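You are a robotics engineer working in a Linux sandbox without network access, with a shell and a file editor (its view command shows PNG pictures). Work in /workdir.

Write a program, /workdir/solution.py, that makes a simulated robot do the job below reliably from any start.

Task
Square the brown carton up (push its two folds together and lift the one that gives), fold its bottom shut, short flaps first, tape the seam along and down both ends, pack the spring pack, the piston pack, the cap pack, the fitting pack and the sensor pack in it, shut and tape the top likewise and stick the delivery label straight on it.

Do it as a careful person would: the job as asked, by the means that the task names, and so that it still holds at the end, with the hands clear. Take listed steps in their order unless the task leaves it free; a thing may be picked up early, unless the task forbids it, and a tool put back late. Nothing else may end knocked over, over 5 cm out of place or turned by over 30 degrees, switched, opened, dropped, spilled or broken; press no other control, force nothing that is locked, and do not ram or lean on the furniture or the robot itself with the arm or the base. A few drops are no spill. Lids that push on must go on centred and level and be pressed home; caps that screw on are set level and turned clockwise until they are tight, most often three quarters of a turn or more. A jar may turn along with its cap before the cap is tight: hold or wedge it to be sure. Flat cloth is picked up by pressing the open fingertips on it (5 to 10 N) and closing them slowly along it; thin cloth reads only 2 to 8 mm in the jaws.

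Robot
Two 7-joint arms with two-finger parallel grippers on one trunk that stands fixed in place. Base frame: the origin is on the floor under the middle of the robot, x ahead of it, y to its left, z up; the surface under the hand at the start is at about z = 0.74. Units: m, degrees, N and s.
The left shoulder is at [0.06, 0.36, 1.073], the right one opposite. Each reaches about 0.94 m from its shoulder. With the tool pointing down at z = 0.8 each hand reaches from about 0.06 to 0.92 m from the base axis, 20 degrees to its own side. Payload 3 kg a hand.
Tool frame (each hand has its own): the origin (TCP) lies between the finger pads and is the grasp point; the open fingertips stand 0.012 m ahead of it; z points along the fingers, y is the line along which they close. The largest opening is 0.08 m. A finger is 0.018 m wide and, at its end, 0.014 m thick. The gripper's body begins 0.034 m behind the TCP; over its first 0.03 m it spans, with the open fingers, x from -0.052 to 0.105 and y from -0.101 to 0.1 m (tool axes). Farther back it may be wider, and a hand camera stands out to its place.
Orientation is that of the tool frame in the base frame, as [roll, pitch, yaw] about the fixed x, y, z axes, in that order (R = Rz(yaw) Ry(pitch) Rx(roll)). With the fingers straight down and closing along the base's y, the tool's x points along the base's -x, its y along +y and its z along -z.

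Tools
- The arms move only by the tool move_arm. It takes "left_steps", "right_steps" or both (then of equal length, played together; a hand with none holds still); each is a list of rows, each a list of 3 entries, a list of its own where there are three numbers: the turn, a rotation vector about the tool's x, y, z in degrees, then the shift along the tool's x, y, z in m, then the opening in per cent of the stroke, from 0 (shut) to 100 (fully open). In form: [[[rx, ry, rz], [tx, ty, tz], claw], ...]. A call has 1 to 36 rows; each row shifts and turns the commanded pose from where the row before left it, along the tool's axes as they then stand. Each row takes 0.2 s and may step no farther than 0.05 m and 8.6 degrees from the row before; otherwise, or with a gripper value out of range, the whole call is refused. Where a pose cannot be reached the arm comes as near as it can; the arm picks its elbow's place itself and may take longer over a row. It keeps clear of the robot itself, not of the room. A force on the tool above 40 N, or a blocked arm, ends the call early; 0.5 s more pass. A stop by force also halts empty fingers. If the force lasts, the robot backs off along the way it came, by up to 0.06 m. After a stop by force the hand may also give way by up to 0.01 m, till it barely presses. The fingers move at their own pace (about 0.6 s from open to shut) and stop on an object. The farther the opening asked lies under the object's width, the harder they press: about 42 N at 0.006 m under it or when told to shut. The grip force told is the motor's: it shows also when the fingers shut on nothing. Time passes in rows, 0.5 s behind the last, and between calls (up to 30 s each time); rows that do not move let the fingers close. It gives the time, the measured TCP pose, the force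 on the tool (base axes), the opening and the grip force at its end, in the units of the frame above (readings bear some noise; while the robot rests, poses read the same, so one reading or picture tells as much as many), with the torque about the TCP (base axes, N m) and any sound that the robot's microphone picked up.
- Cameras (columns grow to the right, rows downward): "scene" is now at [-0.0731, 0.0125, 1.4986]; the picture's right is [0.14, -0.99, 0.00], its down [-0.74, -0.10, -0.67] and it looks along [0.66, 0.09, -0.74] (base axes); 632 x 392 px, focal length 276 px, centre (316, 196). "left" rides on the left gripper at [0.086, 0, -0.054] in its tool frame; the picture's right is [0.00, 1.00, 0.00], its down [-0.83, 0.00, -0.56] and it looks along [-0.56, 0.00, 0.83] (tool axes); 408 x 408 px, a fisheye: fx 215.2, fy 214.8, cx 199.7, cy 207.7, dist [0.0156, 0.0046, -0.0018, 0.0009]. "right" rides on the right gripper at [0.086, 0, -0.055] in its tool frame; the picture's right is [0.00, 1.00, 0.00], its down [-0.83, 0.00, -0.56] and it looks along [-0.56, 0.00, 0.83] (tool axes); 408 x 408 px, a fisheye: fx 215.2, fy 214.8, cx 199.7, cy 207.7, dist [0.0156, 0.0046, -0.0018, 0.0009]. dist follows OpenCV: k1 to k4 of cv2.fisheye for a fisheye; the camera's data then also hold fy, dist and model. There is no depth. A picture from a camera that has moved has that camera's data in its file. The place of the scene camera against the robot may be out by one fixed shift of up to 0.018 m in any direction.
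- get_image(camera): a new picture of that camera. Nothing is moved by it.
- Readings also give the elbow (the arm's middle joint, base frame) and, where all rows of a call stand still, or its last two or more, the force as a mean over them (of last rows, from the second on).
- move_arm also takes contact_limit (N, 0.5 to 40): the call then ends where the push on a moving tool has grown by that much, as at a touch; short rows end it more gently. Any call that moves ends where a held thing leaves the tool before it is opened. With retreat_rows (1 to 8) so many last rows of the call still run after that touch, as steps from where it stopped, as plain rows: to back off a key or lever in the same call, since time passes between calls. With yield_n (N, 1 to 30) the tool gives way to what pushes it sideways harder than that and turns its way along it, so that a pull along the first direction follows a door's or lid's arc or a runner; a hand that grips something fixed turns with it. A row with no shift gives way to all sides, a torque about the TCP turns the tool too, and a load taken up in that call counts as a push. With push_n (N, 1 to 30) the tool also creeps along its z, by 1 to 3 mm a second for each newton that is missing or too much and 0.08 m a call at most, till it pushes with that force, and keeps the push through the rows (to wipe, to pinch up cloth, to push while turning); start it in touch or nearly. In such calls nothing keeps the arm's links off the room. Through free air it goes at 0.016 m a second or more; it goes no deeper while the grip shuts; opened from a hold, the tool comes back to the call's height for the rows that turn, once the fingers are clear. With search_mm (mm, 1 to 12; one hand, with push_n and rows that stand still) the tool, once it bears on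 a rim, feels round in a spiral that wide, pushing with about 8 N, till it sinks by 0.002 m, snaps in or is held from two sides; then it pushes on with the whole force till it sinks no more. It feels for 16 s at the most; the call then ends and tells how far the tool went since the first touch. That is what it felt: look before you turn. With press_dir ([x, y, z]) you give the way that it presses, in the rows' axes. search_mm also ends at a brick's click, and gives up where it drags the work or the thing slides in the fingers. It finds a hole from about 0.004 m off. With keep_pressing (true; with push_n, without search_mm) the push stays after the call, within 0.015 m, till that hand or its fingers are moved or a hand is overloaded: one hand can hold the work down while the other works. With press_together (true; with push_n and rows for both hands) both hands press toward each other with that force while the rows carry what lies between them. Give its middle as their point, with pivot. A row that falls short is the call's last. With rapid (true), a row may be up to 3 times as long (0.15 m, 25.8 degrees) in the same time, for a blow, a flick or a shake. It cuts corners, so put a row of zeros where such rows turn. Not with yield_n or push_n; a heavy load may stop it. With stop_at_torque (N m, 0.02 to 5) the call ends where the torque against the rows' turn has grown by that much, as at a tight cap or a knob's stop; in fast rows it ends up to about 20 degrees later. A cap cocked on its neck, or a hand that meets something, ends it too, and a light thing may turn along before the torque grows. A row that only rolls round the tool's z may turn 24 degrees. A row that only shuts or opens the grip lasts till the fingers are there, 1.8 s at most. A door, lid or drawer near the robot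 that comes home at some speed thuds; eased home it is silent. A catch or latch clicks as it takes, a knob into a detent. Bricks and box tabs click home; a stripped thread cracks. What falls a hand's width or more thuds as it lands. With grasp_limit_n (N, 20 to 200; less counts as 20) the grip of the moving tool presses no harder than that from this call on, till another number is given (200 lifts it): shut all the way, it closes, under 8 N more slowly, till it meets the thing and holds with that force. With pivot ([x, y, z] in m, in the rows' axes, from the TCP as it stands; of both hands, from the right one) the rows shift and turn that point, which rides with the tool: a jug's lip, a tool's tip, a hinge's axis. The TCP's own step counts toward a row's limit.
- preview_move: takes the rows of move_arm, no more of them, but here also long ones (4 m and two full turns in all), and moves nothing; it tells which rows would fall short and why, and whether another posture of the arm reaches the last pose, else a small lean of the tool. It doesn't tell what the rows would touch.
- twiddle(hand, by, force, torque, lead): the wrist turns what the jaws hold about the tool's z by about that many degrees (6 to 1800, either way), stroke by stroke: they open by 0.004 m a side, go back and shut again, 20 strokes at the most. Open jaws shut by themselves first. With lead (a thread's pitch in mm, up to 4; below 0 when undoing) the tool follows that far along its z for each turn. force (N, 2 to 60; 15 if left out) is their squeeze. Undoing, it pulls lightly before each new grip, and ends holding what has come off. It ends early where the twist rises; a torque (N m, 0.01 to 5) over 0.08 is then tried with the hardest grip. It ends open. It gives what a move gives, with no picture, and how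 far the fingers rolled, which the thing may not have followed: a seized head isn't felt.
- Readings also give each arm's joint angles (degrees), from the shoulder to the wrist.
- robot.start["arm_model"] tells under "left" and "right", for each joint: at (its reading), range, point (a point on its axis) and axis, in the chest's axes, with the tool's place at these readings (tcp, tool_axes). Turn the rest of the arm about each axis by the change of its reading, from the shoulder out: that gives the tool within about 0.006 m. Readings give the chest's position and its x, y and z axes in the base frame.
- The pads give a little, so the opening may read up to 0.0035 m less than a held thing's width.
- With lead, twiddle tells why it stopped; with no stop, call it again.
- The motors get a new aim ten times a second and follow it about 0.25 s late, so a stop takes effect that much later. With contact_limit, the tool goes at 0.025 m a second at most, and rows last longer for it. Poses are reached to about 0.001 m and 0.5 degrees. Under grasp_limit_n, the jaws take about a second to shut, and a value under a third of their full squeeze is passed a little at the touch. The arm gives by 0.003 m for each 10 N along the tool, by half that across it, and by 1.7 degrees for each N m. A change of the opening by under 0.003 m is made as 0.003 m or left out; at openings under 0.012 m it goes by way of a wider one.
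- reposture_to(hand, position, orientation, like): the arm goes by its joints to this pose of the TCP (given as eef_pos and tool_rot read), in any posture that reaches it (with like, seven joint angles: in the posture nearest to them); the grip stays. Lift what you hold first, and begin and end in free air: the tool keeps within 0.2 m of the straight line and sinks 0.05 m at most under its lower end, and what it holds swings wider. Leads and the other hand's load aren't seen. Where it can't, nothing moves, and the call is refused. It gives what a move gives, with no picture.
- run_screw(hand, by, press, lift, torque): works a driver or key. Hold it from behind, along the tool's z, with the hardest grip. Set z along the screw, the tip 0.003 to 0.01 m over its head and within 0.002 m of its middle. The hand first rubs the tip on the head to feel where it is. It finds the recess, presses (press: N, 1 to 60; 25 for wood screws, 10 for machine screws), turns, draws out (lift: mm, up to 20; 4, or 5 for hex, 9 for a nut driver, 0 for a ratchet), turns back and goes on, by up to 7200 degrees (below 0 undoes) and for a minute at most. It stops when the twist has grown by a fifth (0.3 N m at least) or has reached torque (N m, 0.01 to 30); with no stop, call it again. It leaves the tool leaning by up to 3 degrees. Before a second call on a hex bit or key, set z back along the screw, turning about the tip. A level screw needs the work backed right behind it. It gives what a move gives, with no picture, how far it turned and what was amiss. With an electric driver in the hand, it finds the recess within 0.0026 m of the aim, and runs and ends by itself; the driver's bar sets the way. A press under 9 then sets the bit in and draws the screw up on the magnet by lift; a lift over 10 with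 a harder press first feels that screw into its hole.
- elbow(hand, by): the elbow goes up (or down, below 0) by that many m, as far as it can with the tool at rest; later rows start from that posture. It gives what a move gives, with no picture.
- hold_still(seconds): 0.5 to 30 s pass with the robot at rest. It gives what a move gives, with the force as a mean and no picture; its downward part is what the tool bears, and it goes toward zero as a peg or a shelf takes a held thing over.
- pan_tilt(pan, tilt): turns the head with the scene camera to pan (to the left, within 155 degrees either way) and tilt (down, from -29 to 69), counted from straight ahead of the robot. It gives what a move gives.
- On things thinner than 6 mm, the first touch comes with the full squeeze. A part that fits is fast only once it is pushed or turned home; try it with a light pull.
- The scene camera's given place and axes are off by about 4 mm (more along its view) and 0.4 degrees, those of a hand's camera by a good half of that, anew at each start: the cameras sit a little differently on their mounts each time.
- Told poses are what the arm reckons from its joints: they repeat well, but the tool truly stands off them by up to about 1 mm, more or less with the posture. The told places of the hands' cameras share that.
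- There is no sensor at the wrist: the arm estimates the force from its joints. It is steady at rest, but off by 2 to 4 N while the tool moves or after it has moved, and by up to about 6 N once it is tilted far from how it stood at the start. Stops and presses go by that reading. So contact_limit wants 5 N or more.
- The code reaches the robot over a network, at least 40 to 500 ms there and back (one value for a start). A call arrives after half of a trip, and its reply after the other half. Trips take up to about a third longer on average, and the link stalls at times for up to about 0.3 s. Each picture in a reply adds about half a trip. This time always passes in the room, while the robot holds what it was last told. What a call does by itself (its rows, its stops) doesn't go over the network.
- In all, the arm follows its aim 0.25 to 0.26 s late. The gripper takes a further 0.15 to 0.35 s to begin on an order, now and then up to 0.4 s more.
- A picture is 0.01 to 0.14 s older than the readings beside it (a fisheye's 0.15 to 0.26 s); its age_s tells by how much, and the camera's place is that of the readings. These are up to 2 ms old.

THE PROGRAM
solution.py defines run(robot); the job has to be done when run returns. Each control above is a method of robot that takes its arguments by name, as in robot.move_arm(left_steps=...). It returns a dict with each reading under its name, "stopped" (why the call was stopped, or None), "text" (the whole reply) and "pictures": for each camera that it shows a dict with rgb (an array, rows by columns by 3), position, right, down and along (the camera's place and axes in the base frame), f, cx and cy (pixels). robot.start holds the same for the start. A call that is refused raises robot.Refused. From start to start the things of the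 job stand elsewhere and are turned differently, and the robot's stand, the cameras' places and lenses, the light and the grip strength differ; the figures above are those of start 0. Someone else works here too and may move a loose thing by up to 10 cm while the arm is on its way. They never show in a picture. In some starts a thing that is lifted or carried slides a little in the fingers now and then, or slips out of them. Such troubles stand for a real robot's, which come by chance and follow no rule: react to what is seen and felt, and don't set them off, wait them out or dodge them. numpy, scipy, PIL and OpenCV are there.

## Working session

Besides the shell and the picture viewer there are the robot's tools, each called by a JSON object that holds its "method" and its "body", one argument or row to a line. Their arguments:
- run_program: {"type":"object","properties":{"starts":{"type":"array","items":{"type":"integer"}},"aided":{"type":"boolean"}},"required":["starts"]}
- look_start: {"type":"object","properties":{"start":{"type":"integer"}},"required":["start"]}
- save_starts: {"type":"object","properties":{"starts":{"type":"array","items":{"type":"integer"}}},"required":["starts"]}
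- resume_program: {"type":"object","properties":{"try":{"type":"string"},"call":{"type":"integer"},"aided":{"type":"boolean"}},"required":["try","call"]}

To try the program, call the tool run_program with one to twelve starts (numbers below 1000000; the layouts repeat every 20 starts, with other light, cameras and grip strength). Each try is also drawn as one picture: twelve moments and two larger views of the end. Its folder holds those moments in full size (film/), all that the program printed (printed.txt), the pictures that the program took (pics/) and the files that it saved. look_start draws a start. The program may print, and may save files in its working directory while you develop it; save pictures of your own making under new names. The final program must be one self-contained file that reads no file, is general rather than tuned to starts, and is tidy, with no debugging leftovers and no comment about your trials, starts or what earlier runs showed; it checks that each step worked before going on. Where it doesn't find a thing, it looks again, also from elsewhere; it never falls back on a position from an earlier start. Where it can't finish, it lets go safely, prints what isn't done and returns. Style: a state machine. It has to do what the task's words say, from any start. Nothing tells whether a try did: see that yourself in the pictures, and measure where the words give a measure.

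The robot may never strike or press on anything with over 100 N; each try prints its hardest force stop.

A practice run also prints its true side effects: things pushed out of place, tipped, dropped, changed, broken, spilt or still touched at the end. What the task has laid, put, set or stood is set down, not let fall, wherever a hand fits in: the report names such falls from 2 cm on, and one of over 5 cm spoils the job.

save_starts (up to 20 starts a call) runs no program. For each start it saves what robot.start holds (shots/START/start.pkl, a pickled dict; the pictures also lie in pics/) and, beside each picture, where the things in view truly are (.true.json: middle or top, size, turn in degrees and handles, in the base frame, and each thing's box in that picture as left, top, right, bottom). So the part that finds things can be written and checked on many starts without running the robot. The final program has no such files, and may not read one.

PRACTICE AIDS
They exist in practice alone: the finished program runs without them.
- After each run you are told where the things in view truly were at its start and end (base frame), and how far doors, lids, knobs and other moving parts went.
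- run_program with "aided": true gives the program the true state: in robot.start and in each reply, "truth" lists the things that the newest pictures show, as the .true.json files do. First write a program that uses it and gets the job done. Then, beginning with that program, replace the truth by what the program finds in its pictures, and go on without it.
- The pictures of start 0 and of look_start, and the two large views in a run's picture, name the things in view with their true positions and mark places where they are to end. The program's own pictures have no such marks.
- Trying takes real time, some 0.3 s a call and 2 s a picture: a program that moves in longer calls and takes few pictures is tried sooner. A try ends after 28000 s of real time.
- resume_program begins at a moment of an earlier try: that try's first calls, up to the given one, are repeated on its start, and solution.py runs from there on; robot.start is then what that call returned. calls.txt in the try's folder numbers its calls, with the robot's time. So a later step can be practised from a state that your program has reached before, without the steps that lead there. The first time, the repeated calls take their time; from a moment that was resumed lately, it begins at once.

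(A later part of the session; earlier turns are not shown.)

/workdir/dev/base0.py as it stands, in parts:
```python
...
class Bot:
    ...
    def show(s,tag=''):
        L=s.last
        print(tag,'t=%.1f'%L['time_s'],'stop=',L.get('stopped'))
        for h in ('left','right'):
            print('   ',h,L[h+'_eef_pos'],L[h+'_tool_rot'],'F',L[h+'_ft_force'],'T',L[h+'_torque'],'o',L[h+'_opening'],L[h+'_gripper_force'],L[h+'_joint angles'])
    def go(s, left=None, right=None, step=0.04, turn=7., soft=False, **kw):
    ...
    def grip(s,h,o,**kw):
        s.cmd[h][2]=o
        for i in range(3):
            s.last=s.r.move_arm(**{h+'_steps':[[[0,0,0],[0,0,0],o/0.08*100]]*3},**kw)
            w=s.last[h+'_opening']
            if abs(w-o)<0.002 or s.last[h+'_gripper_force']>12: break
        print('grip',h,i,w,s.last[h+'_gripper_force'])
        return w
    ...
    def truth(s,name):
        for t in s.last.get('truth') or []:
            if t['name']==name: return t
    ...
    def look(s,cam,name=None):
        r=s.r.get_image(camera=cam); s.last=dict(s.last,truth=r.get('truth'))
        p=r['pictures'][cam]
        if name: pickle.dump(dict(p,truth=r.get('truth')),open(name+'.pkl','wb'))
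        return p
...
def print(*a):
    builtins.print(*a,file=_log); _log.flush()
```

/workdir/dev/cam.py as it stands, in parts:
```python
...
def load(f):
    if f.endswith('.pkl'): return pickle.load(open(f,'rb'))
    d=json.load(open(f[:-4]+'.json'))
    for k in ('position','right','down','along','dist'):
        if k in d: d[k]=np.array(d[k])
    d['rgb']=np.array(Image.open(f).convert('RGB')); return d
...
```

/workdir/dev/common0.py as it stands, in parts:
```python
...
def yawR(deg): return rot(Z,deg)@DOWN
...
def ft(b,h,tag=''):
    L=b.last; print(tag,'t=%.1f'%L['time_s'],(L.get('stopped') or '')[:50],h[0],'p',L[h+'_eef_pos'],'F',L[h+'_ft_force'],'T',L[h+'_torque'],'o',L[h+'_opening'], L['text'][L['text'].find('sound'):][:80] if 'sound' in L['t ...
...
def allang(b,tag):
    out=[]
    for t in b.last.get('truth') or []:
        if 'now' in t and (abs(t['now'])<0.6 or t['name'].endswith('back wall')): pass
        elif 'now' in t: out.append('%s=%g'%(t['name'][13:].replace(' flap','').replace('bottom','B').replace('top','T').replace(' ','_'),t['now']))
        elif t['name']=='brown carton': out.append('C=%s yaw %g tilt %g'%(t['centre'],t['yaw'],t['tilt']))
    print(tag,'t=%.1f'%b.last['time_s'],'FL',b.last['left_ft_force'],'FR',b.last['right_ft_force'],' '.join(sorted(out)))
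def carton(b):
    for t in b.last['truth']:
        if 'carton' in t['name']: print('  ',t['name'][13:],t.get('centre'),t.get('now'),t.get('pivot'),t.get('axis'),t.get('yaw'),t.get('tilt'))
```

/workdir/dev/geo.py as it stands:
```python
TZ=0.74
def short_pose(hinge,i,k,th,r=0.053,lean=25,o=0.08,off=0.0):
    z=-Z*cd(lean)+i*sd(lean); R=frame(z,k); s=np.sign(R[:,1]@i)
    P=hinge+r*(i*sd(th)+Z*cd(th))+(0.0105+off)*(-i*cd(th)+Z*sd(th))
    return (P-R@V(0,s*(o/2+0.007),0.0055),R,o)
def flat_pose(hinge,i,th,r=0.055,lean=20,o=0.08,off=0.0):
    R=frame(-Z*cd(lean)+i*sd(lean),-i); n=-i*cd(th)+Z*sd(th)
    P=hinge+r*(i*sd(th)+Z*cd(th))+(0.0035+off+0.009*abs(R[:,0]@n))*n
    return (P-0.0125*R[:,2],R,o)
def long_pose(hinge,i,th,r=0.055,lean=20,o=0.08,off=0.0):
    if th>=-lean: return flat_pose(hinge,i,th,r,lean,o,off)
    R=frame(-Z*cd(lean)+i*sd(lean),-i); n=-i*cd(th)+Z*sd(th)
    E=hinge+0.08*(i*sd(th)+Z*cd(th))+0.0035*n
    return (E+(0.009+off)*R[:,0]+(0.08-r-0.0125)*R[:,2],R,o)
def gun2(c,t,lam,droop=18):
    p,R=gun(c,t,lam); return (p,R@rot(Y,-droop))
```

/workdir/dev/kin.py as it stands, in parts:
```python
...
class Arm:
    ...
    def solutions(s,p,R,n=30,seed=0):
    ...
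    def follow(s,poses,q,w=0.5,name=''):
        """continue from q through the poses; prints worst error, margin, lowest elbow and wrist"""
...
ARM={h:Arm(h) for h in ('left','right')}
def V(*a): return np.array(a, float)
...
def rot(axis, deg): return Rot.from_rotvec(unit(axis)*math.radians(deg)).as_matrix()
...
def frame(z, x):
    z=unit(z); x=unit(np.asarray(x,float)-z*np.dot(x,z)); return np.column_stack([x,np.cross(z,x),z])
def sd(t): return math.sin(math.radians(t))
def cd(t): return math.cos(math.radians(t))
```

```bash
cd /workdir; for i in 5 7 8 9 11 12 13 14 15 2; do echo "#### ex$i"; cat dev/ex$i.py; done
```

```text
#### ex5
a=V(cd(-84),sd(-84),0); bb=np.cross(Z,a)
RR=frame(-Z,-a)
def corner(c,t): return c+a*(0.12+0.16*cd(t)+0.0035*sd(t))+Z*(0.007+0.16*sd(t))
def nest(c,t,da=0,g=0.002,ro=10,o=0.06):
    y=-a*cd(ro)+Z*sd(ro); z=-Z*cd(ro)-a*sd(ro); R=np.column_stack([np.cross(y,z),y,z])
    d=o*sd(ro)-g
    s=max(-max(d-0.0035*(1+cd(t)),0)*sd(ro)/cd(ro),-d*cd(t)/sd(t)) if t<125 else 0.006
    E=corner(c,t)+a*(s-da)-Z*d
    return (E-R@V(0,-o/2,0.0125),R,o)
def left(c,t):
    e=c-a*(0.12+0.001+0.0035*sd(t)+max(0,0.036-0.055*cd(t)/max(sd(t),0.01)))+0.0015*Z
    return (e-RR@V(-0.009,0,0.012),RR,0.045)
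RO=frame(-Z,a)
def side(c,t,da=0,dz=0.009): return (corner(c,t)-a*da-dz*Z-RO@V(-0.009,0,0.012),RO,0.045)
def main(robot):
    b=Bot(robot)
    c=V(0.562,-0.138,0.74)
    b.go(left=up(left(c,2),0.12*Z-0.005*a),right=up(side(c,2,-0.006),0.1*Z)); b.look('scene')
    b.go(left=up(left(c,2),-0.005*a),right=side(c,2,-0.006),step=0.02); allang(b,'down')
    for t,d in ((2,0.015),(2,0.026),(2.5,0.026),(3,0.026),(4,0.026),(6,0.026),(10,0.022),(20,0.014),(30,0.008),(45,0.005),(30,0),(15,0),(10,-0.01)):
        b.go(right=side(c,t,d),left=left(c,2),step=0.008); allang(b,'squeeze %g %g'%(t,d))
    b.go(right=[up(side(c,10,-0.02),0.08*Z),up(nest(c,10,-0.02),0.08*Z),nest(c,10,-0.02,0.012,15),nest(c,10,0,0.012,15)]); allang(b,'nest')
    for t0_,t1 in ((10,30),(30,50),(50,60),(60,70),(70,80),(80,90)):
        ts=np.arange(t0_+2,t1+1,2)
        b.go(right=[nest(c,t,0.005,np.interp(t,[10,40,80,90],[0.012,0.004,0.002,-0.004]),15) for t in ts],left=[left(c,t) for t in ts]); allang(b,'lift %d'%t1)
    b.look('scene','s0')
    b.go(left=up(left(c,90),-0.03*a)); allang(b,'left off')
    b.go(left=up(left(c,90),-0.2*a+0.25*Z))
    cc=lambda t: c+a*np.interp(t,[120,170],[0,0.16])
    for t0_,t1 in ((90,105),(105,120),(120,135),(135,150),(150,165),(165,174)):
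        ts=np.arange(t0_+3,t1+1,3)
        b.go(right=[nest(cc(t),t,0.002,np.interp(t,[90,120],[-0.004,-0.002]),np.interp(t,[110,150],[15,4]),np.interp(t,[120,150],[0.06,0.06])) for t in ts]); allang(b,'over %d'%t1)
        if t1 in (135,174): b.look('scene','s%d'%t1)
    cc=lambda t: c+a*np.interp(t,[120,170],[0.06,0.16])
    for t0_,t1 in ((174,150),(150,135),(135,120),(120,105),(105,90)):
        ts=np.arange(t0_-3,t1-1,-3)
        b.go(right=[nest(cc(t),t,-0.01,0.0,4) for t in ts]); allang(b,'back %d'%t1)
    b.go(right=up(nest(cc(90),90,-0.01,0,4),0.1*Z+0.1*a)); b.look('scene','s2'); allang(b,'released')
#### ex7
def carton(b):
    for t in b.last['truth']:
        if 'carton' in t['name']: print('  ',t['name'][13:],t.get('centre'),t.get('now'),t.get('pivot'),t.get('axis'),t.get('yaw'),t.get('tilt'))
def main(robot):
    b=Bot(robot)
    c=V(0.566,-0.161,0.74); a=V(cd(-84),sd(-84),0); f=np.cross(Z,a); t=74.2
    s=a*cd(t)+Z*sd(t)
    B=c+0.16*s+0.00525*Z           # middle of the back wall
    P=B-f*(0.1305-0.022)
    R=frame(f,-a)
    b.go(right=[(V(0.55,-0.3,1.1),DOWN),(V(0.5,-0.6,1.1),DOWN)],left=[(V(0.55,0.15,1.08),yawR(-84)),(V(0.5,-0.1,1.08),yawR(-84),0.04)])
    b.go(left=[(P-0.05*f+0.1*Z,frame(f-Z,-a)),(P-0.05*f,R)]); b.show('before'); b.look('scene','s0')
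    b.go(left=(P,R),step=0.02); allang(b,'in')
    b.grip('left',0,grasp_limit_n=60); allang(b,'grip')
    W=[]
    for th in (0,15,30,45,60,75,90):
        z=0.74+0.24*sd(th)+0.16*cd(th)+0.04
        W.append((V(np.interp(th,[0,90],[P[0],0.62]),np.interp(th,[0,90],[P[1],-0.13]),z),rot(-a,th)@R))
    b.go(left=W[:2],step=0.02); b.look('scene','s1'); allang(b,'lifted')
    b.go(left=W[2:],step=0.03); allang(b,'hanging'); b.wait(1); b.show('hang')
    R2=frame(-Z,-X); C=V(0.62,-0.13,0)
    P2=C+0.08*sd(t)*Y+0.00175*Y-0.08*cd(t)*(-X)*1+Z*(0.74+0.261-0.022)
    b.go(left=(P2+0.03*Z,R2)); allang(b,'yawed')
    b.go(left=(P2,R2),step=0.006); allang(b,'down'); b.show()
    b.grip('left',0.04)
    b.go(left=(P2+0.06*Z,R2)); b.go(left=(P2+0.06*Z+0.2*Y,R2)); b.look('scene','s2'); allang(b,'free'); carton(b)
#### ex8
def main(robot):
    b=Bot(robot); b.cmd['left'][2]=0
    b.look('scene')
    C=V(0.618,-0.131,0.922)
    def pinch(s,t,th,o=None,r=0.060):
        H=C+s*0.08*(X*cd(t)+Y*sd(t))-(s<0)*0.065*X; d=Z*cd(th)-s*Y*sd(th); n=s*Y*cd(th)+Z*sd(th)
        return (H+r*d+0.00175*n,frame(-d,-X),o)
    b.go(right=[up(pinch(-1,74,0,0.04),0.07*Z-0.1*Y),up(pinch(-1,74,0,0.04),0.06*Z)]); b.show()
    b.go(right=pinch(-1,74,0),step=0.02); allang(b,'in')
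    b.grip('right',0,grasp_limit_n=60)
    def TT(): print('      T',b.last['left_torque'],b.last['right_torque'])
    b.go(left=pinch(1,90,0),right=pinch(-1,90,0),step=0.01); allang(b,'square'); TT()
    for th in (-10,-20,-40,-60,-80,-90,-75,-60,-45):
        ts=np.linspace(b.__dict__.get('th',0),th,5)[1:]; b.th=th
        b.go(left=[pinch(1,90,t) for t in ts],right=[pinch(-1,90,t) for t in ts]); allang(b,'splay %d'%th); TT()
        if th==-90: b.look('scene','s0'); b.show()
    b.go(left=[pinch(1,90,-45,0.03)]*3,right=[pinch(-1,90,-45,0.03)]*3); allang(b,'open')
    b.go(left=pinch(1,90,-45,0.03,0.16),right=pinch(-1,90,-45,0.03,0.16)); b.look('scene','s1'); allang(b,'free'); carton(b)
#### ex9
def main(robot):
    b=Bot(robot)
    C=V(0.617,-0.131,0.918)
    def both(th,off=0.0,**k):
        return dict(left=flat_pose(C-0.12*X,X,th,off=off,**k),right=flat_pose(C+0.12*X,-X,th,off=off,**k))
    def sweep(t0,t1,**k):
        W=[both(t,r=np.interp(t,[70,100],[0.055,0.04]),**k) for t in np.linspace(t0,t1,2+int(abs(t1-t0)/8))]
        b.go(left=[w['left'] for w in W],right=[w['right'] for w in W],step=0.012); allang(b,'fold %d'%t1)
    G=both(0,0.012)
    b.go(left=[(V(0.5,0.12,1.1),DOWN,0.08),up(G['left'],0.08*Z)],right=[(V(0.65,-0.4,1.1),yawR(60),0.08),(V(0.7,-0.3,1.1),yawR(150),0.08),up(G['right'],0.08*Z)])
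    b.go(**G,step=0.02); b.look('scene','s0'); allang(b,'beside'); b.show()
    sweep(0,20); sweep(20,45); sweep(45,70); sweep(70,90); b.show()
    sweep(90,30); sweep(30,90)
    for i in range(3): b.wait(6); allang(b,'hold')
    sweep(90,30); b.wait(5); b.look('scene'); allang(b,'rest')
    sweep(30,100); b.look('scene','s1'); sweep(100,30)
    G=both(30)
    b.go(left=[up(G['left'],0.1*Z),(V(0.5,0.15,1.1),yawR(-45))],right=[up(G['right'],0.1*Z),(V(0.65,-0.4,1.1),yawR(90))]); b.look('scene','s9'); allang(b,'free')
#### ex11
def main(robot):
    b=Bot(robot)
    C=V(0.6125,-0.133,0.922); a=V(cd(4),sd(4),0); w=V(-sd(4),cd(4),0)
    RH=frame(-Z*cd(45)+w*sd(45),w)
    def H(dz,back=0.0): return (C-0.022*w+dz*Z-RH@V(-0.019,0,-0.034)-back*RH[:,2],RH,0.0)
    def F(th,off=0.0,r=0.048): return long_pose(C+0.08*w-0.045*a,-w,th,r=r,lean=50,off=off)
    def G(th,off=0.0,r=0.048): return long_pose(C-0.08*w+0.045*a,w,th,r=r,lean=50,off=off)
    b.go(right=[(V(0.6,-0.35,1.12),yawR(0),0.0),(V(0.6,-0.25,1.12),yawR(-60)),H(0.12)],left=[(V(0.55,0.2,1.05),yawR(-80)),up(F(-46,0.03),0.03*w+0.04*Z),F(-46,0.02)])
    b.go(right=H(0.07)); b.look('scene','s0'); allang(b,'above')
    for dz in (0.05,0.04,0.03,0.02,0.01,0.004,0.0):
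        b.go(right=H(dz),step=0.006); allang(b,'H %g'%dz)
    b.look('scene','s1'); b.show()
    t0=-46
    for t in (-10,10,25,40,55):
        b.go(left=[F(x) for x in np.linspace(t0,t,5)[1:]],step=0.012); allang(b,'F %d'%t); t0=t
    b.look('scene','s2')
    b.go(right=H(0.0,0.09),step=0.02); allang(b,'H out')
    for t in (70,85,90):
        b.go(left=[F(x) for x in np.linspace(t0,t,3)[1:]],step=0.012); allang(b,'F %d'%t); t0=t
    b.look('scene','s3')
    # right long flap, camera up
    def G(th,off=0.0,r=0.05):
        n=-w*cd(th)+Z*sd(th); R=frame(-Z*cd(50)+w*sd(50),w)
        P=C-0.08*w+0.045*a+r*(w*sd(th)+Z*cd(th))+(0.0035+off+0.009*abs(R[:,0]@n))*n
        return (P-0.0125*R[:,2],R,0.08)
    b.go(right=[up(H(0.0,0.09),-0.12*w+0.02*Z),up(G(-46,0.03),-0.05*w+0.03*Z),G(-46,0.02)]); b.look('scene','s4'); allang(b,'G beside')
    t0=-46
    for t in (-10,25,55,75,90):
        b.go(right=[G(x) for x in np.linspace(t0,t,5)[1:]],step=0.012); allang(b,'G %d'%t); t0=t
    b.look('scene','s5'); b.show()
    b.go(left=[F(x) for x in (80,70,60,50,40)]+[F(30,0.02),up(F(30,0.02),0.1*w+0.05*Z)],right=[G(x) for x in (80,70,60,50,40)]+[G(30,0.02),up(G(30,0.02),-0.1*w+0.05*Z)],step=0.02)
    b.look('scene','s6'); allang(b,'free'); carton(b)
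#### ex12
def main(robot):
    b=Bot(robot)
    C=V(0.6145,-0.140,0.9255); a=V(cd(5.6),sd(5.6),0); w=V(-sd(5.6),cd(5.6),0)
    RL=frame(-Z*cd(25)+a*sd(25),-a)
    def K(dz,o,s=-0.085): return (C+s*a+dz*Z-RL@V(0.009,0,0.0125),RL,o)
    u=V(cd(5),sd(5),0); g=V(0.644,-0.528,0.767)-0.037*u-0.016*np.cross(Z,u); R=frame(-Z,-u)
    b.go(left=[(V(0.52,0.05,1.1),yawR(-40),0.08),K(0.10,0.08)],right=[(V(0.62,-0.42,1.05),yawR(-30),0.05),(g+0.15*Z,R,0.05)])
    b.go(right=[(g+0.03*Z,R),(g,R)]); b.grip('right',0,grasp_limit_n=200); ft(b,'right','gripped')
    b.go(right=(g+0.02*Z,R),step=0.005); b.go(right=(g+0.3*Z,R)); ft(b,'right','lifted')
    b.look('scene')
    for dz,o in ((0.055,0.08),(0.04,0.07),(0.025,0.06),(0.012,0.055),(0.004,0.055),(0,0.055),(-0.003,0.055)):
        b.go(left=K(dz,o),step=0.008); allang(b,'K %g'%dz)
    b.look('scene','s0'); b.look('left','s1')
    c=C+0.15*a-0.055*Z
    b.go(right=[gun(c-0.25*w+0.1*Z,-a,10),gun(c+0.1*Z,-a,10),gun(c,-a,10)]); b.show(); b.look('scene','s2'); allang(b,'ready'); print(b.truth('red tape gun'))
    b.look('left','s3')
#### ex13
def main(robot):
    b=Bot(robot); b.cmd['right'][2]=0; b.cmd['left'][2]=0.055
    C=V(0.6145,-0.1405,0.9255); a=V(cd(5.6),sd(5.6),0); w=V(-sd(5.6),cd(5.6),0)
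    RL=frame(-Z*cd(25)+a*sd(25),-a)
    def K(dz,o,s=-0.085): return (C+s*a+dz*Z-RL@V(0.009,0,0.0125),RL,o)
    b.go(left=K(-0.008,0.055),step=0.004)
    c=C+0.15*a-0.055*Z
    p,R=b.cmd['right'][:2]
    b.go(right=[(p-0.08*Z,R),gun2(V(0.66,-0.38,0.88),-a,5),gun2(c-0.15*w+0.01*a,-a,5),gun2(c,-a,5)]); b.look('scene'); allang(b,'ready'); print(b.truth('red tape gun'))
    def G(s,dz,lam): return gun2(C+s*a+dz*Z,-a,lam)
    for s in (0.135,0.130,0.125):
        b.go(right=G(s,-0.055,5),step=0.004); ft(b,'right','wall %g'%s)
    print(b.truth('red tape gun'))
    for dz in (-0.04,-0.02,-0.005):
        b.go(right=G(0.125,dz,5),step=0.006); ft(b,'right','up %g'%dz)
    for s,dz in ((0.122,0.004),(0.117,0.008),(0.10,0.007),(0.08,0.007),(0.05,0.007)):
        b.go(right=G(s,dz,8),step=0.006); ft(b,'right','top %g'%s)
    b.look('scene','s0'); allang(b,'top'); print(b.truth('red tape gun'))
    b.go(left=[K(0.03,0.055),up(K(0.08,0.055),-0.03*a+0.1*w)]); allang(b,'left off')
    b.go(left=cam_pose(C+0.2*w+0.06*Z+0.02*a,C+0.08*a,w+Z)); b.look('left','s1'); b.look('scene','s2'); allang(b,'looked'); b.show()
    print([t for t in b.last['truth'] if 'tape' in t['name']])
#### ex14
def main(robot):
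    b=Bot(robot); b.cmd['right'][2]=0; b.cmd['left'][2]=0.08
    C=V(0.6145,-0.1405,0.9255); a=V(cd(5.6),sd(5.6),0); w=V(-sd(5.6),cd(5.6),0)
    def G(s,dz,lam): return gun2(C+s*a+dz*Z,-a,lam)
    b.cmd['right'][:2]=G(0.05,0.007,8)
    def F(off): return long_pose(C+0.08*w+0.02*a-0.0035*Z,-w,90,r=0.025,lean=35,off=off)
    p,R=b.cmd['left'][:2]
    b.go(left=[(p+0.08*w+0.1*Z,R),(p+0.08*w+0.15*Z,DOWN),(p+0.06*w+0.15*Z,yawR(-70)),up(F(0.04),0.05*w),F(0.01)])
    b.go(left=F(-0.007),step=0.005); allang(b,'held')
    for s,dz,lam in ((-0.05,0.007,10),(-0.10,0.007,20),(-0.120,0.007,30),(-0.126,0.004,35),(-0.129,-0.003,40),(-0.129,-0.015,48),(-0.129,-0.035,48),(-0.129,-0.055,48),(-0.129,-0.07,48)):
        b.go(right=G(s,dz,lam),step=0.008,turn=3); ft(b,'right','go %g %g'%(s,dz))
    b.look('scene','s0'); allang(b,'down'); b.show()
    for lam in (42,36,30,24):
        b.go(right=G(-0.129,-0.07,lam),turn=3); ft(b,'right','tilt %g'%lam)
    b.look('scene','s1'); allang(b,'tilted'); print(b.truth('red tape gun'))
    for s in (-0.14,-0.16,-0.19):
        b.go(right=G(s,-0.07,24),step=0.008); ft(b,'right','off %g'%s)
    b.look('scene','s2'); allang(b,'off')
    b.go(right=gun2(V(0.55,-0.38,0.92),-a,10),step=0.02); ft(b,'right','away'); b.look('scene','s3'); allang(b,'away')
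    b.go(left=up(F(0.05),0.1*w)); b.wait(2); b.look('scene','s4'); allang(b,'free')
#### ex15
def main(robot):
    b=Bot(robot); b.cmd['right'][2]=0; b.cmd['left'][2]=0.08
    C=V(0.6145,-0.1405,0.9255); a=V(cd(5.6),sd(5.6),0); w=V(-sd(5.6),cd(5.6),0)
    def G(s,dz,lam): return gun2(C+s*a+dz*Z,-a,lam)
    b.cmd['right'][:2]=G(-0.10,0.007,20)
    def F(off): return long_pose(C+0.08*w+0.02*a-0.0035*Z,-w,90,r=0.025,lean=35,off=off)
    b.cmd['left'][:2]=F(-0.007)[:2]
    C=C+0.063*a
    b.go(left=F(-0.009),right=G(-0.10,0.007,20),step=0.008); C=C-0.003*a; b.go(left=F(-0.011)); b.look('scene'); allang(b,'dragged'); print(b.truth('brown carton left wall'),C-0.1218*a)
    for s,dz,lam in ((-0.123,0.007,20),(-0.144,0.008,40),(-0.144,-0.012,82)):
        b.go(right=G(s,dz,lam),step=0.008,turn=5); ft(b,'right','go %g %g'%(s,dz))
    s=-0.132
    for dz in (-0.012,-0.03,-0.05):
        b.go(right=G(s,dz,82),step=0.004); ft(b,'right','down %g'%dz)
    b.look('scene','s0'); allang(b,'down'); print(b.truth('red tape gun'))
    b.go(right=[G(-0.145,-0.05,82),up(G(-0.145,-0.05,82),-0.055*w)],step=0.01); ft(b,'right','side'); b.look('scene','s1')
    b.go(right=[G(-0.145,-0.05,82),G(-0.143,-0.055,30)],step=0.01); ft(b,'right','tilt')
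    b.go(right=G(-0.136,-0.055,30),step=0.003); ft(b,'right','blade')
    b.go(right=[G(-0.15,-0.055,30),up(G(-0.15,-0.055,30),-0.055*w)],step=0.01); ft(b,'right','side'); b.look('scene','s2')
    b.go(right=[up(G(-0.17,-0.055,30),-0.15*w),up(G(-0.1,-0.055,10),-0.25*w)],step=0.02); ft(b,'right','side'); b.look('scene','s3'); allang(b,'side')
#### ex2
def yawR(deg): return rot(Z,deg)@DOWN
def move_pack(b,p,yaw,w,q,yaw2):
    R=yawR(yaw); p=V(*p,0.757); q=V(*q,0.758)
    b.go(left=[(p+0.12*Z,R,0.08),(p+0.04*Z,R),(p+0.02*Z,R),(p,R)])
    b.grip('left',0,grasp_limit_n=25)
    R2=yawR(yaw2)
    b.go(left=[(p+0.09*Z,R),(q+0.09*Z,R2),(q+0.02*Z,R2),(q+0.01*Z,R2),(q,R2)])
    b.grip('left',0.08); b.go(left=(q+0.12*Z,R2))
a=V(math.cos(math.radians(-85)),math.sin(math.radians(-85)),0); bb=np.cross(Z,a)
RR=frame(-Z,-a)
def sd(t): return math.sin(math.radians(t))
def cd(t): return math.cos(math.radians(t))
def nest(c,t,da=0,dz=0,o=0.04):
    ph=np.interp(t,[10,50],[15,35])
    corner=c+a*(0.12+0.16*cd(t)+0.0035*sd(t))+Z*(0.007+0.16*sd(t))
    l1=o/cd(ph) if t<90-ph else o*cd(ph)+o*sd(ph)*cd(t)/sd(t)
    R=frame(-Z*cd(ph)-a*sd(ph),-bb)
    E1=corner-a*(l1+da)-dz*Z
    return (E1-R@V(0,o/2,0.012),R,o)
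def left(c,t):
    e=c-a*(0.12+0.001+0.0035*sd(t)+max(0,0.043-0.055*cd(t)/max(sd(t),0.01)))+0.0015*Z
    return (e-RR@V(-0.009,0,0.012),RR,0.045)
def up(w,d): return (w[0]+d,)+tuple(w[1:])
RO=frame(-Z,a)
def nest(c,t,da=0,dz=0):
    # right hand upright, camera outward; dz = how far the fingertip is below the top face
    corner=c+a*(0.12+0.16*cd(t)+0.0035*sd(t))+Z*(0.007+0.16*sd(t))
    ex=max(0,-dz*cd(t)/sd(t)) if t>90 else 0
    return (corner+a*(ex-da)-dz*Z-RO@V(-0.009,0,0.012),RO,0.045)
def flap_pt(h,e0,e1,phi,r,R,gap=0.0,o=0.0,half=0.009):
    d=e0*cd(phi)+e1*sd(phi); n=e0*sd(phi)-e1*cd(phi)
    hy=o/2+0.014
    pts=np.array([[sx*0.009,sy*hy,0.012] for sx in (-1,1) for sy in (-1,1)])@R.T
    return (h+r*d+n*(0.00175+gap-(pts@n).min())-d*((R[:,2]*0.012)@d),R,o)
```

View /workdir/start0/pics/000_scene.png

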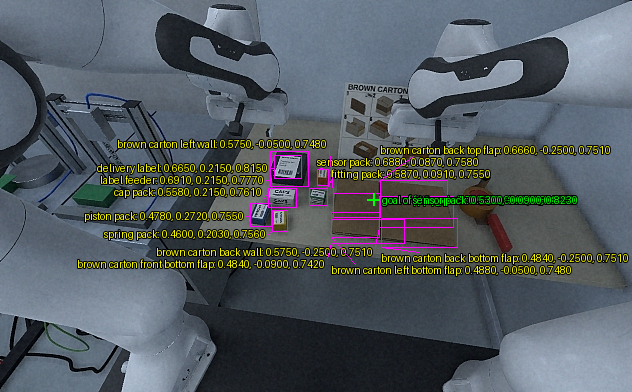

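```bash
cd /workdir; cat > /tmp/k1.py <<'E'
import sys; sys.path.insert(0,'dev')
from kin import *
DOWN=np.diag([-1.,1,-1])
def flip_pose(C,w,a,side,phi,beta,gap):
    # side +1 left; phi: camera direction angle: 0 up, 90 away, 180 down, -90 toward robot
    z=-side*w; x=Z*cd(phi)+a*sd(phi)
    R=frame(z,x)
    # tilt about tool y so that the hand points downward
    R=R@rot(Y,-beta*cd(phi))
    return (C+side*w*(0.0835-gap)-0.0125*R[:,2],R)
for psi in (5,15):
  a=V(cd(psi),sd(psi),0); w=np.cross(Z,a)
  for C in (V(0.6,-0.15,0.86),V(0.67,-0.2,0.86)):
    for name,phis in (('down-away-up',np.linspace(180,0,13)),('down-toward-up',np.linspace(-180,0,13))):
      for h,side in (('left',1),('right',-1)):
        A=ARM[h]
        P=[flip_pose(C+Z*np.interp(i,[0,2,10,12],[0,0.09,0.09,-0.05]),w,a,side,ph,25,0.005) for i,ph in enumerate(phis)]
        S=A.solutions(*P[6],n=12)
        for q in S[:3]:
            q1,e1,m1,_=A.follow(P[5::-1],q); q2,e2,m2,_=A.follow(P[7:],q)
            print(psi,C,name,h,'err %.3f %.3f margin %d %d'%(e1,e2,m1,m2),np.round(q1).astype(int),np.round(q2).astype(int))
E
python3 /tmp/k1.py
```

```text
5 [ 0.6  -0.15  0.86] down-away-up left err 0.001 0.000 margin 1 7 [-20  89  77  77 155 -29 110] [ -6  52  42 106  87  27  30]
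5 [ 0.6  -0.15  0.86] down-away-up left err 0.000 0.456 margin 3 1 [  73   48  -49  112  123   74 -133] [ 101   98  -91   96  134   70 -208]
5 [ 0.6  -0.15  0.86] down-away-up right err 0.000 0.212 margin 11 1 [ -60   56   60  120   24   46 -122] [ -74   94   65  131  -90   21 -207]
5 [ 0.6  -0.15  0.86] down-away-up right err 0.000 0.212 margin 10 2 [ 119  -58 -119  120   21   45 -120] [ 106  -94 -115  131  -90   21 -207]
5 [ 0.6  -0.15  0.86] down-away-up right err 0.000 0.640 margin 2 2 [  54   67  -71  115  109  121 -147] [  52   92  -98   96  159  148 -207]
5 [ 0.6  -0.15  0.86] down-toward-up left err 0.000 0.000 margin 56 41 [  19   36   13  110  100   44 -144] [  8  45  25 106  97  38  31]
5 [ 0.6  -0.15  0.86] down-toward-up left err 0.000 0.000 margin 45 35 [  49   37  -22  111  111   60 -139] [ 34  42  -4 107 108  53  34]
5 [ 0.6  -0.15  0.86] down-toward-up left err 0.000 0.000 margin 14 2 [ 150  -75 -111  118   13    1 -100] [ 162  -96 -103   73  153  -30  -75]
5 [ 0.6  -0.15  0.86] down-toward-up right err 0.000 0.000 margin 58 49 [   2   32   -8  115   71   77 -147] [  7  39 -12 112  75  78  28]
5 [ 0.6  -0.15  0.86] down-toward-up right err 0.000 0.000 margin 56 49 [  32   40  -41  114   85   93 -150] [ 30  47 -38 112  88  93  27]
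5 [ 0.6  -0.15  0.86] down-toward-up right err 0.000 0.000 margin 24 30 [ 110  -74 -111  121   -6   43 -102] [ 128  -56 -129  117   31   46   50]
5 [ 0.67 -0.2   0.86] down-away-up left err 0.000 0.064 margin 1 1 [ 163  -77 -115   97   13   10  -96] [ 157  -98 -111   93  -75    9 -208]
5 [ 0.67 -0.2   0.86] down-away-up left err 0.000 0.444 margin 4 1 [  60   55  -39   92  119   67 -126] [  51   96 -117   37  159   89 -207]
5 [ 0.67 -0.2   0.86] down-away-up right err 0.000 0.258 margin 12 2 [ -53   60   54  102   21   57 -119] [ -74   96   70  123  -87   26 -207]
5 [ 0.67 -0.2   0.86] down-away-up right err 0.000 0.259 margin 11 2 [ 124  -63 -122  102   15   56 -116] [ 106  -96 -110  123  -88   27 -206]
5 [ 0.67 -0.2   0.86] down-toward-up left err 0.000 0.000 margin 50 42 [  17   48   18   90   88   39 -132] [12 57 26 87 83 35 44]
5 [ 0.67 -0.2   0.86] down-toward-up left err 0.000 0.000 margin 48 40 [  40   47  -12   90  104   53 -131] [27 53  5 87 97 46 44]
5 [ 0.67 -0.2   0.86] down-toward-up left err 0.000 0.000 margin 33 33 [  -9   65   56   93   49   17 -120] [ 0 63 42 88 68 25 48]
5 [ 0.67 -0.2   0.86] down-toward-up right err 0.000 0.000 margin 51 50 [  -5   42   -5   98   66   82 -141] [  1  49 -12  95  71  84  35]
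5 [ 0.67 -0.2   0.86] down-toward-up right err 0.000 0.000 margin 42 40 [  28   55  -48   97   91  105 -145] [ 23  58 -42  94  90 101  32]
5 [ 0.67 -0.2   0.86] down-toward-up right err 0.000 0.000 margin 21 27 [ 116  -78 -112  103   -7   55 -102] [ 130  -64 -131   99   21   56   57]
15 [ 0.6  -0.15  0.86] down-away-up left err 0.000 0.000 margin 2 27 [-24  79  70  93 161 -11 115] [-18  66  61 105 108   7   1]
15 [ 0.6  -0.15  0.86] down-away-up left err 0.000 0.000 margin 2 17 [-24  79  70  93 161 -11 115] [  1  46  35 109 114  28  16]
15 [ 0.6  -0.15  0.86] down-away-up left err 0.012 0.000 margin 1 1 [-30  79  71 123  15 -15 -99] [ -25   87   59   93 -140  -10 -132]
15 [ 0.6  -0.15  0.86] down-away-up right err 0.000 0.273 margin 12 2 [ -53   57   56  109   18   59 -121] [ -72   96   69  130  -89   29 -206]
15 [ 0.6  -0.15  0.86] down-away-up right err 0.000 0.275 margin 12 2 [ 124  -61 -121  109   13   58 -118] [ 108  -96 -111  130  -90   29 -206]
15 [ 0.6  -0.15  0.86] down-toward-up left err 0.000 0.000 margin 42 24 [  21   33   13  114  117   38 -151] [  1  46  35 109 114  28  16]
15 [ 0.6  -0.15  0.86] down-toward-up left err 0.000 0.000 margin 34 21 [  51   34  -19  116  123   51 -144] [ 30  39   4 112 121  44  26]
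15 [ 0.6  -0.15  0.86] down-toward-up left err 0.000 0.000 margin 21 14 [ -91  -56  119  120  139   74 -126] [-105  -51  135  115  136   67   44]
15 [ 0.6  -0.15  0.86] down-toward-up right err 0.000 0.000 margin 56 54 [  -2   38   -3  105   61   82 -145] [  7  45 -12 102  67  85  30]
15 [ 0.6  -0.15  0.86] down-toward-up right err 0.000 0.000 margin 46 43 [  33   49  -45  104   83  104 -151] [ 32  56 -44 101  86 104  26]
15 [ 0.6  -0.15  0.86] down-toward-up right err 0.000 0.000 margin 30 35 [ -60   69   65  110    2   56 -111] [-38  53  39 105  33  62  46]
15 [ 0.67 -0.2   0.86] down-away-up left err 0.000 0.000 margin 3 15 [ -7  88  74  61 157 -25 115] [-5 68 54 90 84  9 30]
15 [ 0.67 -0.2   0.86] down-away-up left err 0.000 0.056 margin 2 1 [-18  79  65 104  -5  -7 -77] [  -1   86   48   57 -144  -26 -110]
15 [ 0.67 -0.2   0.86] down-away-up right err 0.000 0.315 margin 13 1 [ -46   63   50   89   17   71 -120] [ -71   96   73  122  -84   34 -208]
15 [ 0.67 -0.2   0.86] down-away-up right err 0.000 0.322 margin 12 3 [ 130  -68 -123   89    8   70 -115] [ 110  -92 -111  123  -87   26 -206]
15 [ 0.67 -0.2   0.86] down-toward-up left err 0.000 0.000 margin 49 30 [  18   46   21   94  104   30 -142] [ 0 63 46 90 91 15 30]
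15 [ 0.67 -0.2   0.86] down-toward-up left err 0.000 0.000 margin 38 26 [  41   43   -8   96  115   43 -136] [ 19  51  19  91 107  32  34]
15 [ 0.67 -0.2   0.86] down-toward-up left err 0.000 0.000 margin 18 13 [-100  -64  122  100  139   69 -118] [-111  -60  137   96  135   63   53]
15 [ 0.67 -0.2   0.86] down-toward-up right err 0.000 0.000 margin 41 43 [  -8   49   -1   85   57   89 -139] [  0  55 -12  82  64  92  36]
15 [ 0.67 -0.2   0.86] down-toward-up right err 0.000 0.000 margin 36 36 [  17   56  -37   84   80  106 -144] [ 17  62 -37  81  83 105  33]
15 [ 0.67 -0.2   0.86] down-toward-up right err 0.000 0.000 margin 27 32 [ -50   68   56   89    9   70 -115] [-32  60  31  84  32  74  49]
```

```bash
cd /workdir; cat > /tmp/lay.py <<'E'
import json,glob,numpy as np,math
from PIL import Image,ImageDraw
S=420
ims=[]
for k in range(20):
    T={}
    for f in glob.glob(f'shots/{k}/pics/*.true.json'):
        d=json.load(open(f)); d=d if isinstance(d,list) else d.get('things',d)
        for t in d: T[t['name']]=t
    if k==0: print(json.dumps(T['spring pack'])); print(list(T))
    print(k,{n[:3]:(round(t.get('centre',t.get('top'))[0],3),round(t.get('centre',t.get('top'))[1],3),t.get('yaw')) for n,t in T.items() if n.endswith('pack') or n in('brown carton','label feeder')})
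E
python3 /tmp/lay.py
```

```text
{"name": "spring pack", "centre": [0.46, 0.203, 0.756], "size": [0.06, 0.045, 0.032], "yaw": -167.0, "tilt": 0, "foot_top_z": [0.74, 0.772], "box": [137, 72, 181, 117]}
['brown carton', 'spring pack', 'brown carton inside', 'piston pack', 'cap pack', 'fitting pack', 'sensor pack', 'delivery label', 'brown carton back wall', 'brown carton back bottom flap', 'brown carton front bottom flap', 'label feeder', 'brown carton back top flap', 'brown carton left bottom flap', 'brown carton left wall', 'brown carton front top flap']
0 {'bro': (0.575, -0.09, -90.0), 'spr': (0.46, 0.203, -167.0), 'pis': (0.478, 0.272, -2.0), 'cap': (0.558, 0.215, -88.0), 'fit': (0.587, 0.091, -95.0), 'sen': (0.688, 0.087, -177.0), 'lab': (0.691, 0.215, -90.0)}
1 {'bro': (0.725, -0.19, -90.0), 'spr': (0.617, 0.024, -76.0), 'pis': (0.62, 0.175, 30.0), 'cap': (0.726, 0.119, 89.0), 'fit': (0.705, 0.005, -95.0), 'sen': (0.84, -0.021, -89.0), 'lab': (0.841, 0.115, -90.0)}
2 {'bro': (0.615, -0.161, -86.0), 'spr': (0.501, -0.001, -85.0), 'pis': (0.496, 0.17, 104.0), 'cap': (0.633, 0.18, -95.0), 'fit': (0.62, 0.019, 17.0), 'sen': (0.813, 0.016, -169.0), 'lab': (0.755, 0.196, -90.0)}
3 {'bro': (0.725, -0.14, -90.0), 'spr': (0.632, 0.024, -13.0), 'pis': (0.573, 0.126, 92.0), 'cap': (0.701, 0.253, 88.0), 'fit': (0.616, 0.244, -95.0), 'sen': (0.863, 0.054, 173.0)}
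4 {'bro': (0.626, -0.078, -83.0), 'spr': (0.544, 0.136, -92.0), 'pis': (0.558, 0.247, -7.0), 'cap': (0.678, 0.334, -5.0), 'fit': (0.667, 0.191, 125.0), 'sen': (0.8, 0.081, -12.0)}
5 {'bro': (0.488, -0.217, -75.0), 'spr': (0.439, -0.04, 156.0), 'pis': (0.486, 0.193, 164.0), 'cap': (0.749, -0.131, -96.0), 'fit': (0.537, 0.084, 114.0), 'sen': (0.696, -0.014, 164.0), 'lab': (0.7, 0.145, -98.0)}
6 {'bro': (0.675, -0.24, -90.0), 'spr': (0.702, -0.047, -79.0), 'pis': (0.57, 0.065, -93.0), 'cap': (0.658, 0.065, -88.0), 'fit': (0.833, -0.071, -179.0), 'sen': (0.558, 0.151, -112.0), 'lab': (0.791, 0.065, -90.0)}
7 {'bro': (0.519, -0.173, -81.0), 'spr': (0.492, 0.226, 97.0), 'pis': (0.405, 0.262, 132.0), 'cap': (0.534, 0.122, -80.0), 'fit': (0.506, 0.011, 79.0), 'sen': (0.62, 0.006, -10.0), 'lab': (0.677, 0.156, -121.0)}
8 {'bro': (0.774, -0.212, -89.0), 'spr': (0.567, 0.096, -109.0), 'pis': (0.612, 0.22, 73.0), 'cap': (0.66, 0.062, 75.0), 'fit': (0.658, -0.043, -154.0), 'sen': (0.579, -0.147, 139.0), 'lab': (0.795, 0.063, -74.0)}
9 {'spr': (0.546, 0.051, -63.0), 'pis': (0.572, 0.272, -100.0), 'cap': (0.656, 0.199, -68.0), 'fit': (0.551, 0.148, 10.0), 'sen': (0.72, 0.018, 82.0)}
10 {'bro': (0.571, -0.123, -66.0), 'spr': (0.753, 0.127, 128.0), 'pis': (0.471, 0.111, 127.0), 'cap': (0.582, 0.149, -96.0), 'fit': (0.451, 0.245, 39.0), 'sen': (0.648, 0.093, -84.0)}
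11 {'bro': (0.645, -0.217, -78.0), 'spr': (0.521, -0.013, 171.0), 'pis': (0.497, 0.163, 98.0), 'cap': (0.623, 0.024, -65.0), 'fit': (0.819, -0.119, -100.0), 'sen': (0.644, 0.116, 93.0)}
12 {'bro': (0.525, -0.09, -90.0), 'spr': (0.416, 0.124, 85.0), 'pis': (0.615, 0.084, 110.0), 'cap': (0.471, 0.22, 173.0), 'fit': (0.533, 0.123, 111.0), 'sen': (0.446, 0.303, -83.0), 'lab': (0.641, 0.215, -90.0)}
13 {'bro': (0.536, -0.172, -85.0), 'spr': (0.488, 0.286, 34.0), 'pis': (0.543, 0.091, 63.0), 'cap': (0.629, 0.245, 54.0), 'fit': (0.634, 0.141, 30.0), 'sen': (0.735, 0.003, -82.0), 'lab': (0.775, 0.155, -95.0)}
14 {'bro': (0.581, -0.228, -94.0), 'spr': (0.476, -0.021, 32.0), 'pis': (0.487, 0.242, -56.0), 'cap': (0.542, 0.122, -102.0), 'fit': (0.46, 0.095, 150.0), 'sen': (0.643, -0.012, 119.0), 'lab': (0.696, 0.127, -66.0)}
15 {'bro': (0.675, -0.14, -90.0), 'spr': (0.569, 0.028, 44.0), 'pis': (0.541, 0.226, -91.0), 'cap': (0.664, 0.148, 85.0), 'fit': (0.655, 0.055, -95.0), 'sen': (0.786, 0.032, -8.0), 'lab': (0.791, 0.165, -90.0)}
16 {'bro': (0.623, -0.199, -82.0), 'spr': (0.589, 0.025, 2.0), 'pis': (0.708, 0.142, 37.0), 'cap': (0.619, 0.263, -165.0), 'fit': (0.836, -0.116, -116.0), 'sen': (0.724, 0.033, -91.0), 'lab': (0.845, 0.119, -78.0)}
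17 {'spr': (0.553, 0.115, -146.0), 'pis': (0.514, 0.322, 40.0), 'cap': (0.627, 0.252, -104.0), 'fit': (0.663, 0.067, 106.0), 'sen': (0.781, 0.076, 60.0), 'lab': (0.762, 0.201, -73.0)}
18 {'bro': (0.684, -0.089, -99.0), 'spr': (0.545, 0.115, -105.0), 'pis': (0.555, 0.336, -84.0), 'cap': (0.63, 0.227, 75.0), 'fit': (0.66, 0.124, 7.0), 'sen': (0.751, 0.076, 2.0)}
19 {'bro': (0.55, -0.222, -81.0), 'spr': (0.582, -0.014, -178.0), 'pis': (0.514, 0.187, -136.0), 'cap': (0.613, 0.202, -116.0), 'fit': (0.585, 0.058, -94.0), 'sen': (0.715, -0.003, -65.0), 'lab': (0.787, 0.12, -102.0)}
```

```bash
cd /workdir
cat > dev/ex17.py <<'E'
def flip_pose(C,w,a,side,phi,gap,beta=25,o=0.08):
    R=frame(-side*w,Z*cd(phi)+a*sd(phi))@rot(Y,-beta*cd(phi))
    reach=0.0125*abs(R[:,2]@w)+0.009*abs(R[:,0]@w)
    return (C+side*w*(0.0835+gap+reach),R,o)
def main(robot):
    b=Bot(robot); b.cmd['right'][2]=0; b.cmd['left'][2]=0.08
    u=V(cd(5),sd(5),0); g=V(0.644,-0.528,0.767)-0.037*u-0.016*np.cross(Z,u); R=frame(-Z,-u)@rot(Y,-18)
    p,RL=b.cmd['left'][:2]
    b.go(left=[(p+0.04*Z,RL),(p+0.12*Z+0.2*Y,RL)])
    b.go(right=(g+0.15*Z,R)); b.look('scene','s0'); print(b.truth('red tape gun'))
    for dz in (0.03,0.012,0.006,0.002,0.0):
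        b.go(right=(g+dz*Z,R),step=0.01); ft(b,'right','down %g'%dz)
    b.grip('right',0.05); b.go(right=(g+0.2*Z,R)); b.look('scene','s1'); print(b.truth('red tape gun')); allang(b,'free')
    C=V(0.675,-0.135,0.865); a=V(cd(5.4),sd(5.4),0); w=np.cross(Z,a)
    def both(C,phi,gap): return dict(left=flip_pose(C,w,a,1,phi,gap),right=flip_pose(C,w,a,-1,phi,gap))
    G=both(C+0.15*Z,-180,0.08)
    b.go(left=G['left'],right=[(V(0.62,-0.42,1.02),yawR(60),0.08),G['right']]); b.show('above')
    b.go(**both(C,-180,0.03)); b.look('scene','s2'); allang(b,'beside'); b.show()
    b.go(**both(C,-180,-0.005),step=0.01); allang(b,'squeeze')
    C2=V(0.62,-0.15,0.96)
    b.go(**both(C+0.03*Z,-180,-0.005),step=0.01); b.go(**both(C2,-180,-0.005),step=0.02); allang(b,'lift')
    for p0 in (-180,-135,-90,-45):
        W=[both(C2,ph,-0.005) for ph in np.linspace(p0,p0+45,8)[1:]]
        b.go(left=[x['left'] for x in W],right=[x['right'] for x in W]); allang(b,'roll %d'%(p0+45))
        if p0==-135: b.look('scene','s3')
    for z in (0.83,0.81,0.803,0.80):
        b.go(**both(V(0.62,-0.15,z),0,-0.005),step=0.02); allang(b,'down %g'%z)
    b.look('scene','s4'); b.show()
    b.go(**both(V(0.62,-0.15,0.80),0,0.03),step=0.01); b.go(**both(V(0.62,-0.15,1.0),0,0.1)); b.look('scene','s5'); allang(b,'free'); carton(b)
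E
cat dev/base0.py dev/common0.py dev/geo.py dev/ex17.py > solution.py; tail -3 runs/039_start13/calls.txt
```

```text
182 320.6 s get_image
183 324.1 s move_arm
184 324.3 s get_image
```

{"method": "resume_program", "body": {
  "try": "039_start13",
  "call": 184,
  "aided": true
}}

```text
start 13: the program ran to its end; ended at 371 s after 30 calls; force stops 0; side effects: none; picture: runs/040_start13/film.png
truly, at the start (base frame, m): brown carton middle [0.536, -0.172, 0.742], turned -85.0 degrees; spring pack middle [0.488, 0.286, 0.756], turned 34.0 degrees; brown carton inside top [0.492, -0.176, 0.823], turned -85.0 degrees; piston pack middle [0.543, 0.091, 0.755], turned 63.0 degrees; cap pack middle [0.629, 0.245, 0.761], turned 54.0 degrees; fitting pack middle [0.634, 0.141, 0.755], turned 30.0 degrees; sensor pack middle [0.735, 0.003, 0.758], turned -82.0 degrees; delivery label middle [0.75, 0.157, 0.815], turned -95.0 degrees; brown carton left wall middle [0.532, -0.132, 0.748], turned to 2.0 degrees (shut 90.0, open 0.0); brown carton left bottom flap middle [0.445, -0.141, 0.748], turned to 0.0 degrees (shut 90.0, open 0.0); brown carton front bottom flap middle [0.445, -0.181, 0.742], turned to 0.0 degrees (shut 90.0, open 0.0); brown carton left top flap middle [0.62, -0.124, 0.748], turned to 0.0 degrees (shut 90.0, open 0.0); brown carton back wall middle [0.552, -0.331, 0.751], turned to 178.0 degrees (shut 90.0, open 0.0); brown carton back bottom flap middle [0.461, -0.34, 0.751], turned to 0.0 degrees (shut 90.0, open 0.0); brown carton front top flap middle [0.627, -0.163, 0.742], turned to 0.0 degrees (shut 90.0, open 0.0); label feeder middle [0.775, 0.155, 0.777], turned -95.0 degrees
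truly, at the end (base frame, m): brown carton middle [0.449, -0.249, 0.871], turned 5.0 degrees; spring pack middle [0.488, 0.286, 0.756], turned 34.0 degrees; brown carton inside top [0.443, -0.168, 0.916], turned 5.0 degrees; piston pack middle [0.58, 0.36, 0.755], turned 0.0 degrees; cap pack middle [0.629, 0.245, 0.761], turned 54.0 degrees; fitting pack middle [0.634, 0.141, 0.755], turned 30.0 degrees; sensor pack middle [0.735, 0.003, 0.758], turned -82.0 degrees; delivery label middle [0.75, 0.157, 0.815], turned -95.0 degrees; brown carton right bottom flap middle [0.524, -0.161, 0.918], turned to 89.8 degrees (shut 90.0, open 0.0); brown carton right wall middle [0.564, -0.158, 0.871], turned to 89.9 degrees (shut 90.0, open 0.0); brown carton back wall middle [0.436, -0.086, 0.871], turned to 90.1 degrees (shut 90.0, open 0.0); brown carton back bottom flap middle [0.44, -0.127, 0.922], turned to 90.1 degrees (shut 90.0, open 0.0); brown carton front bottom flap middle [0.446, -0.209, 0.922], turned to 90.1 degrees (shut 90.0, open 0.0); red tape gun middle [0.643, -0.528, 0.769], turned 5.0 degrees; brown carton right top flap middle [0.564, -0.158, 0.784], turned to -0.0 degrees (shut 90.0, open 0.0); label feeder middle [0.775, 0.155, 0.777], turned -95.0 degrees
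truly, parts that move: brown carton left wall turns from 90 (shut) to 0 (open) degrees: 2 at the start, 2 to 89.9 on the way, 89.9 at the end; brown carton left bottom flap turns from 90 (shut) to 0 (open) degrees: 0 at the start, 0 to 90 on the way, 89.8 at the end; brown carton front bottom flap turns from 90 (shut) to 0 (open) degrees: 0 at the start, 0 to 90.3 on the way, 90.1 at the end; brown carton left top flap turns from 90 (shut) to 0 (open) degrees: 0 at the start, 0 to 0 on the way, 0 at the end; brown carton back wall turns from 90 (shut) to 0 (open) degrees: 178 at the start, 90.1 to 178 on the way, 90.1 at the end; brown carton back bottom flap turns from 90 (shut) to 0 (open) degrees: 0 at the start, 0 to 90.3 on the way, 90.1 at the end; brown carton front top flap turns from 90 (shut) to 0 (open) degrees: 0 at the start, 0 to 0 on the way, 0 at the end; brown carton back top flap turns from 90 (shut) to 0 (open) degrees: 0.6 at the start, 0.6 to 1.2 on the way, 1.2 at the end
```

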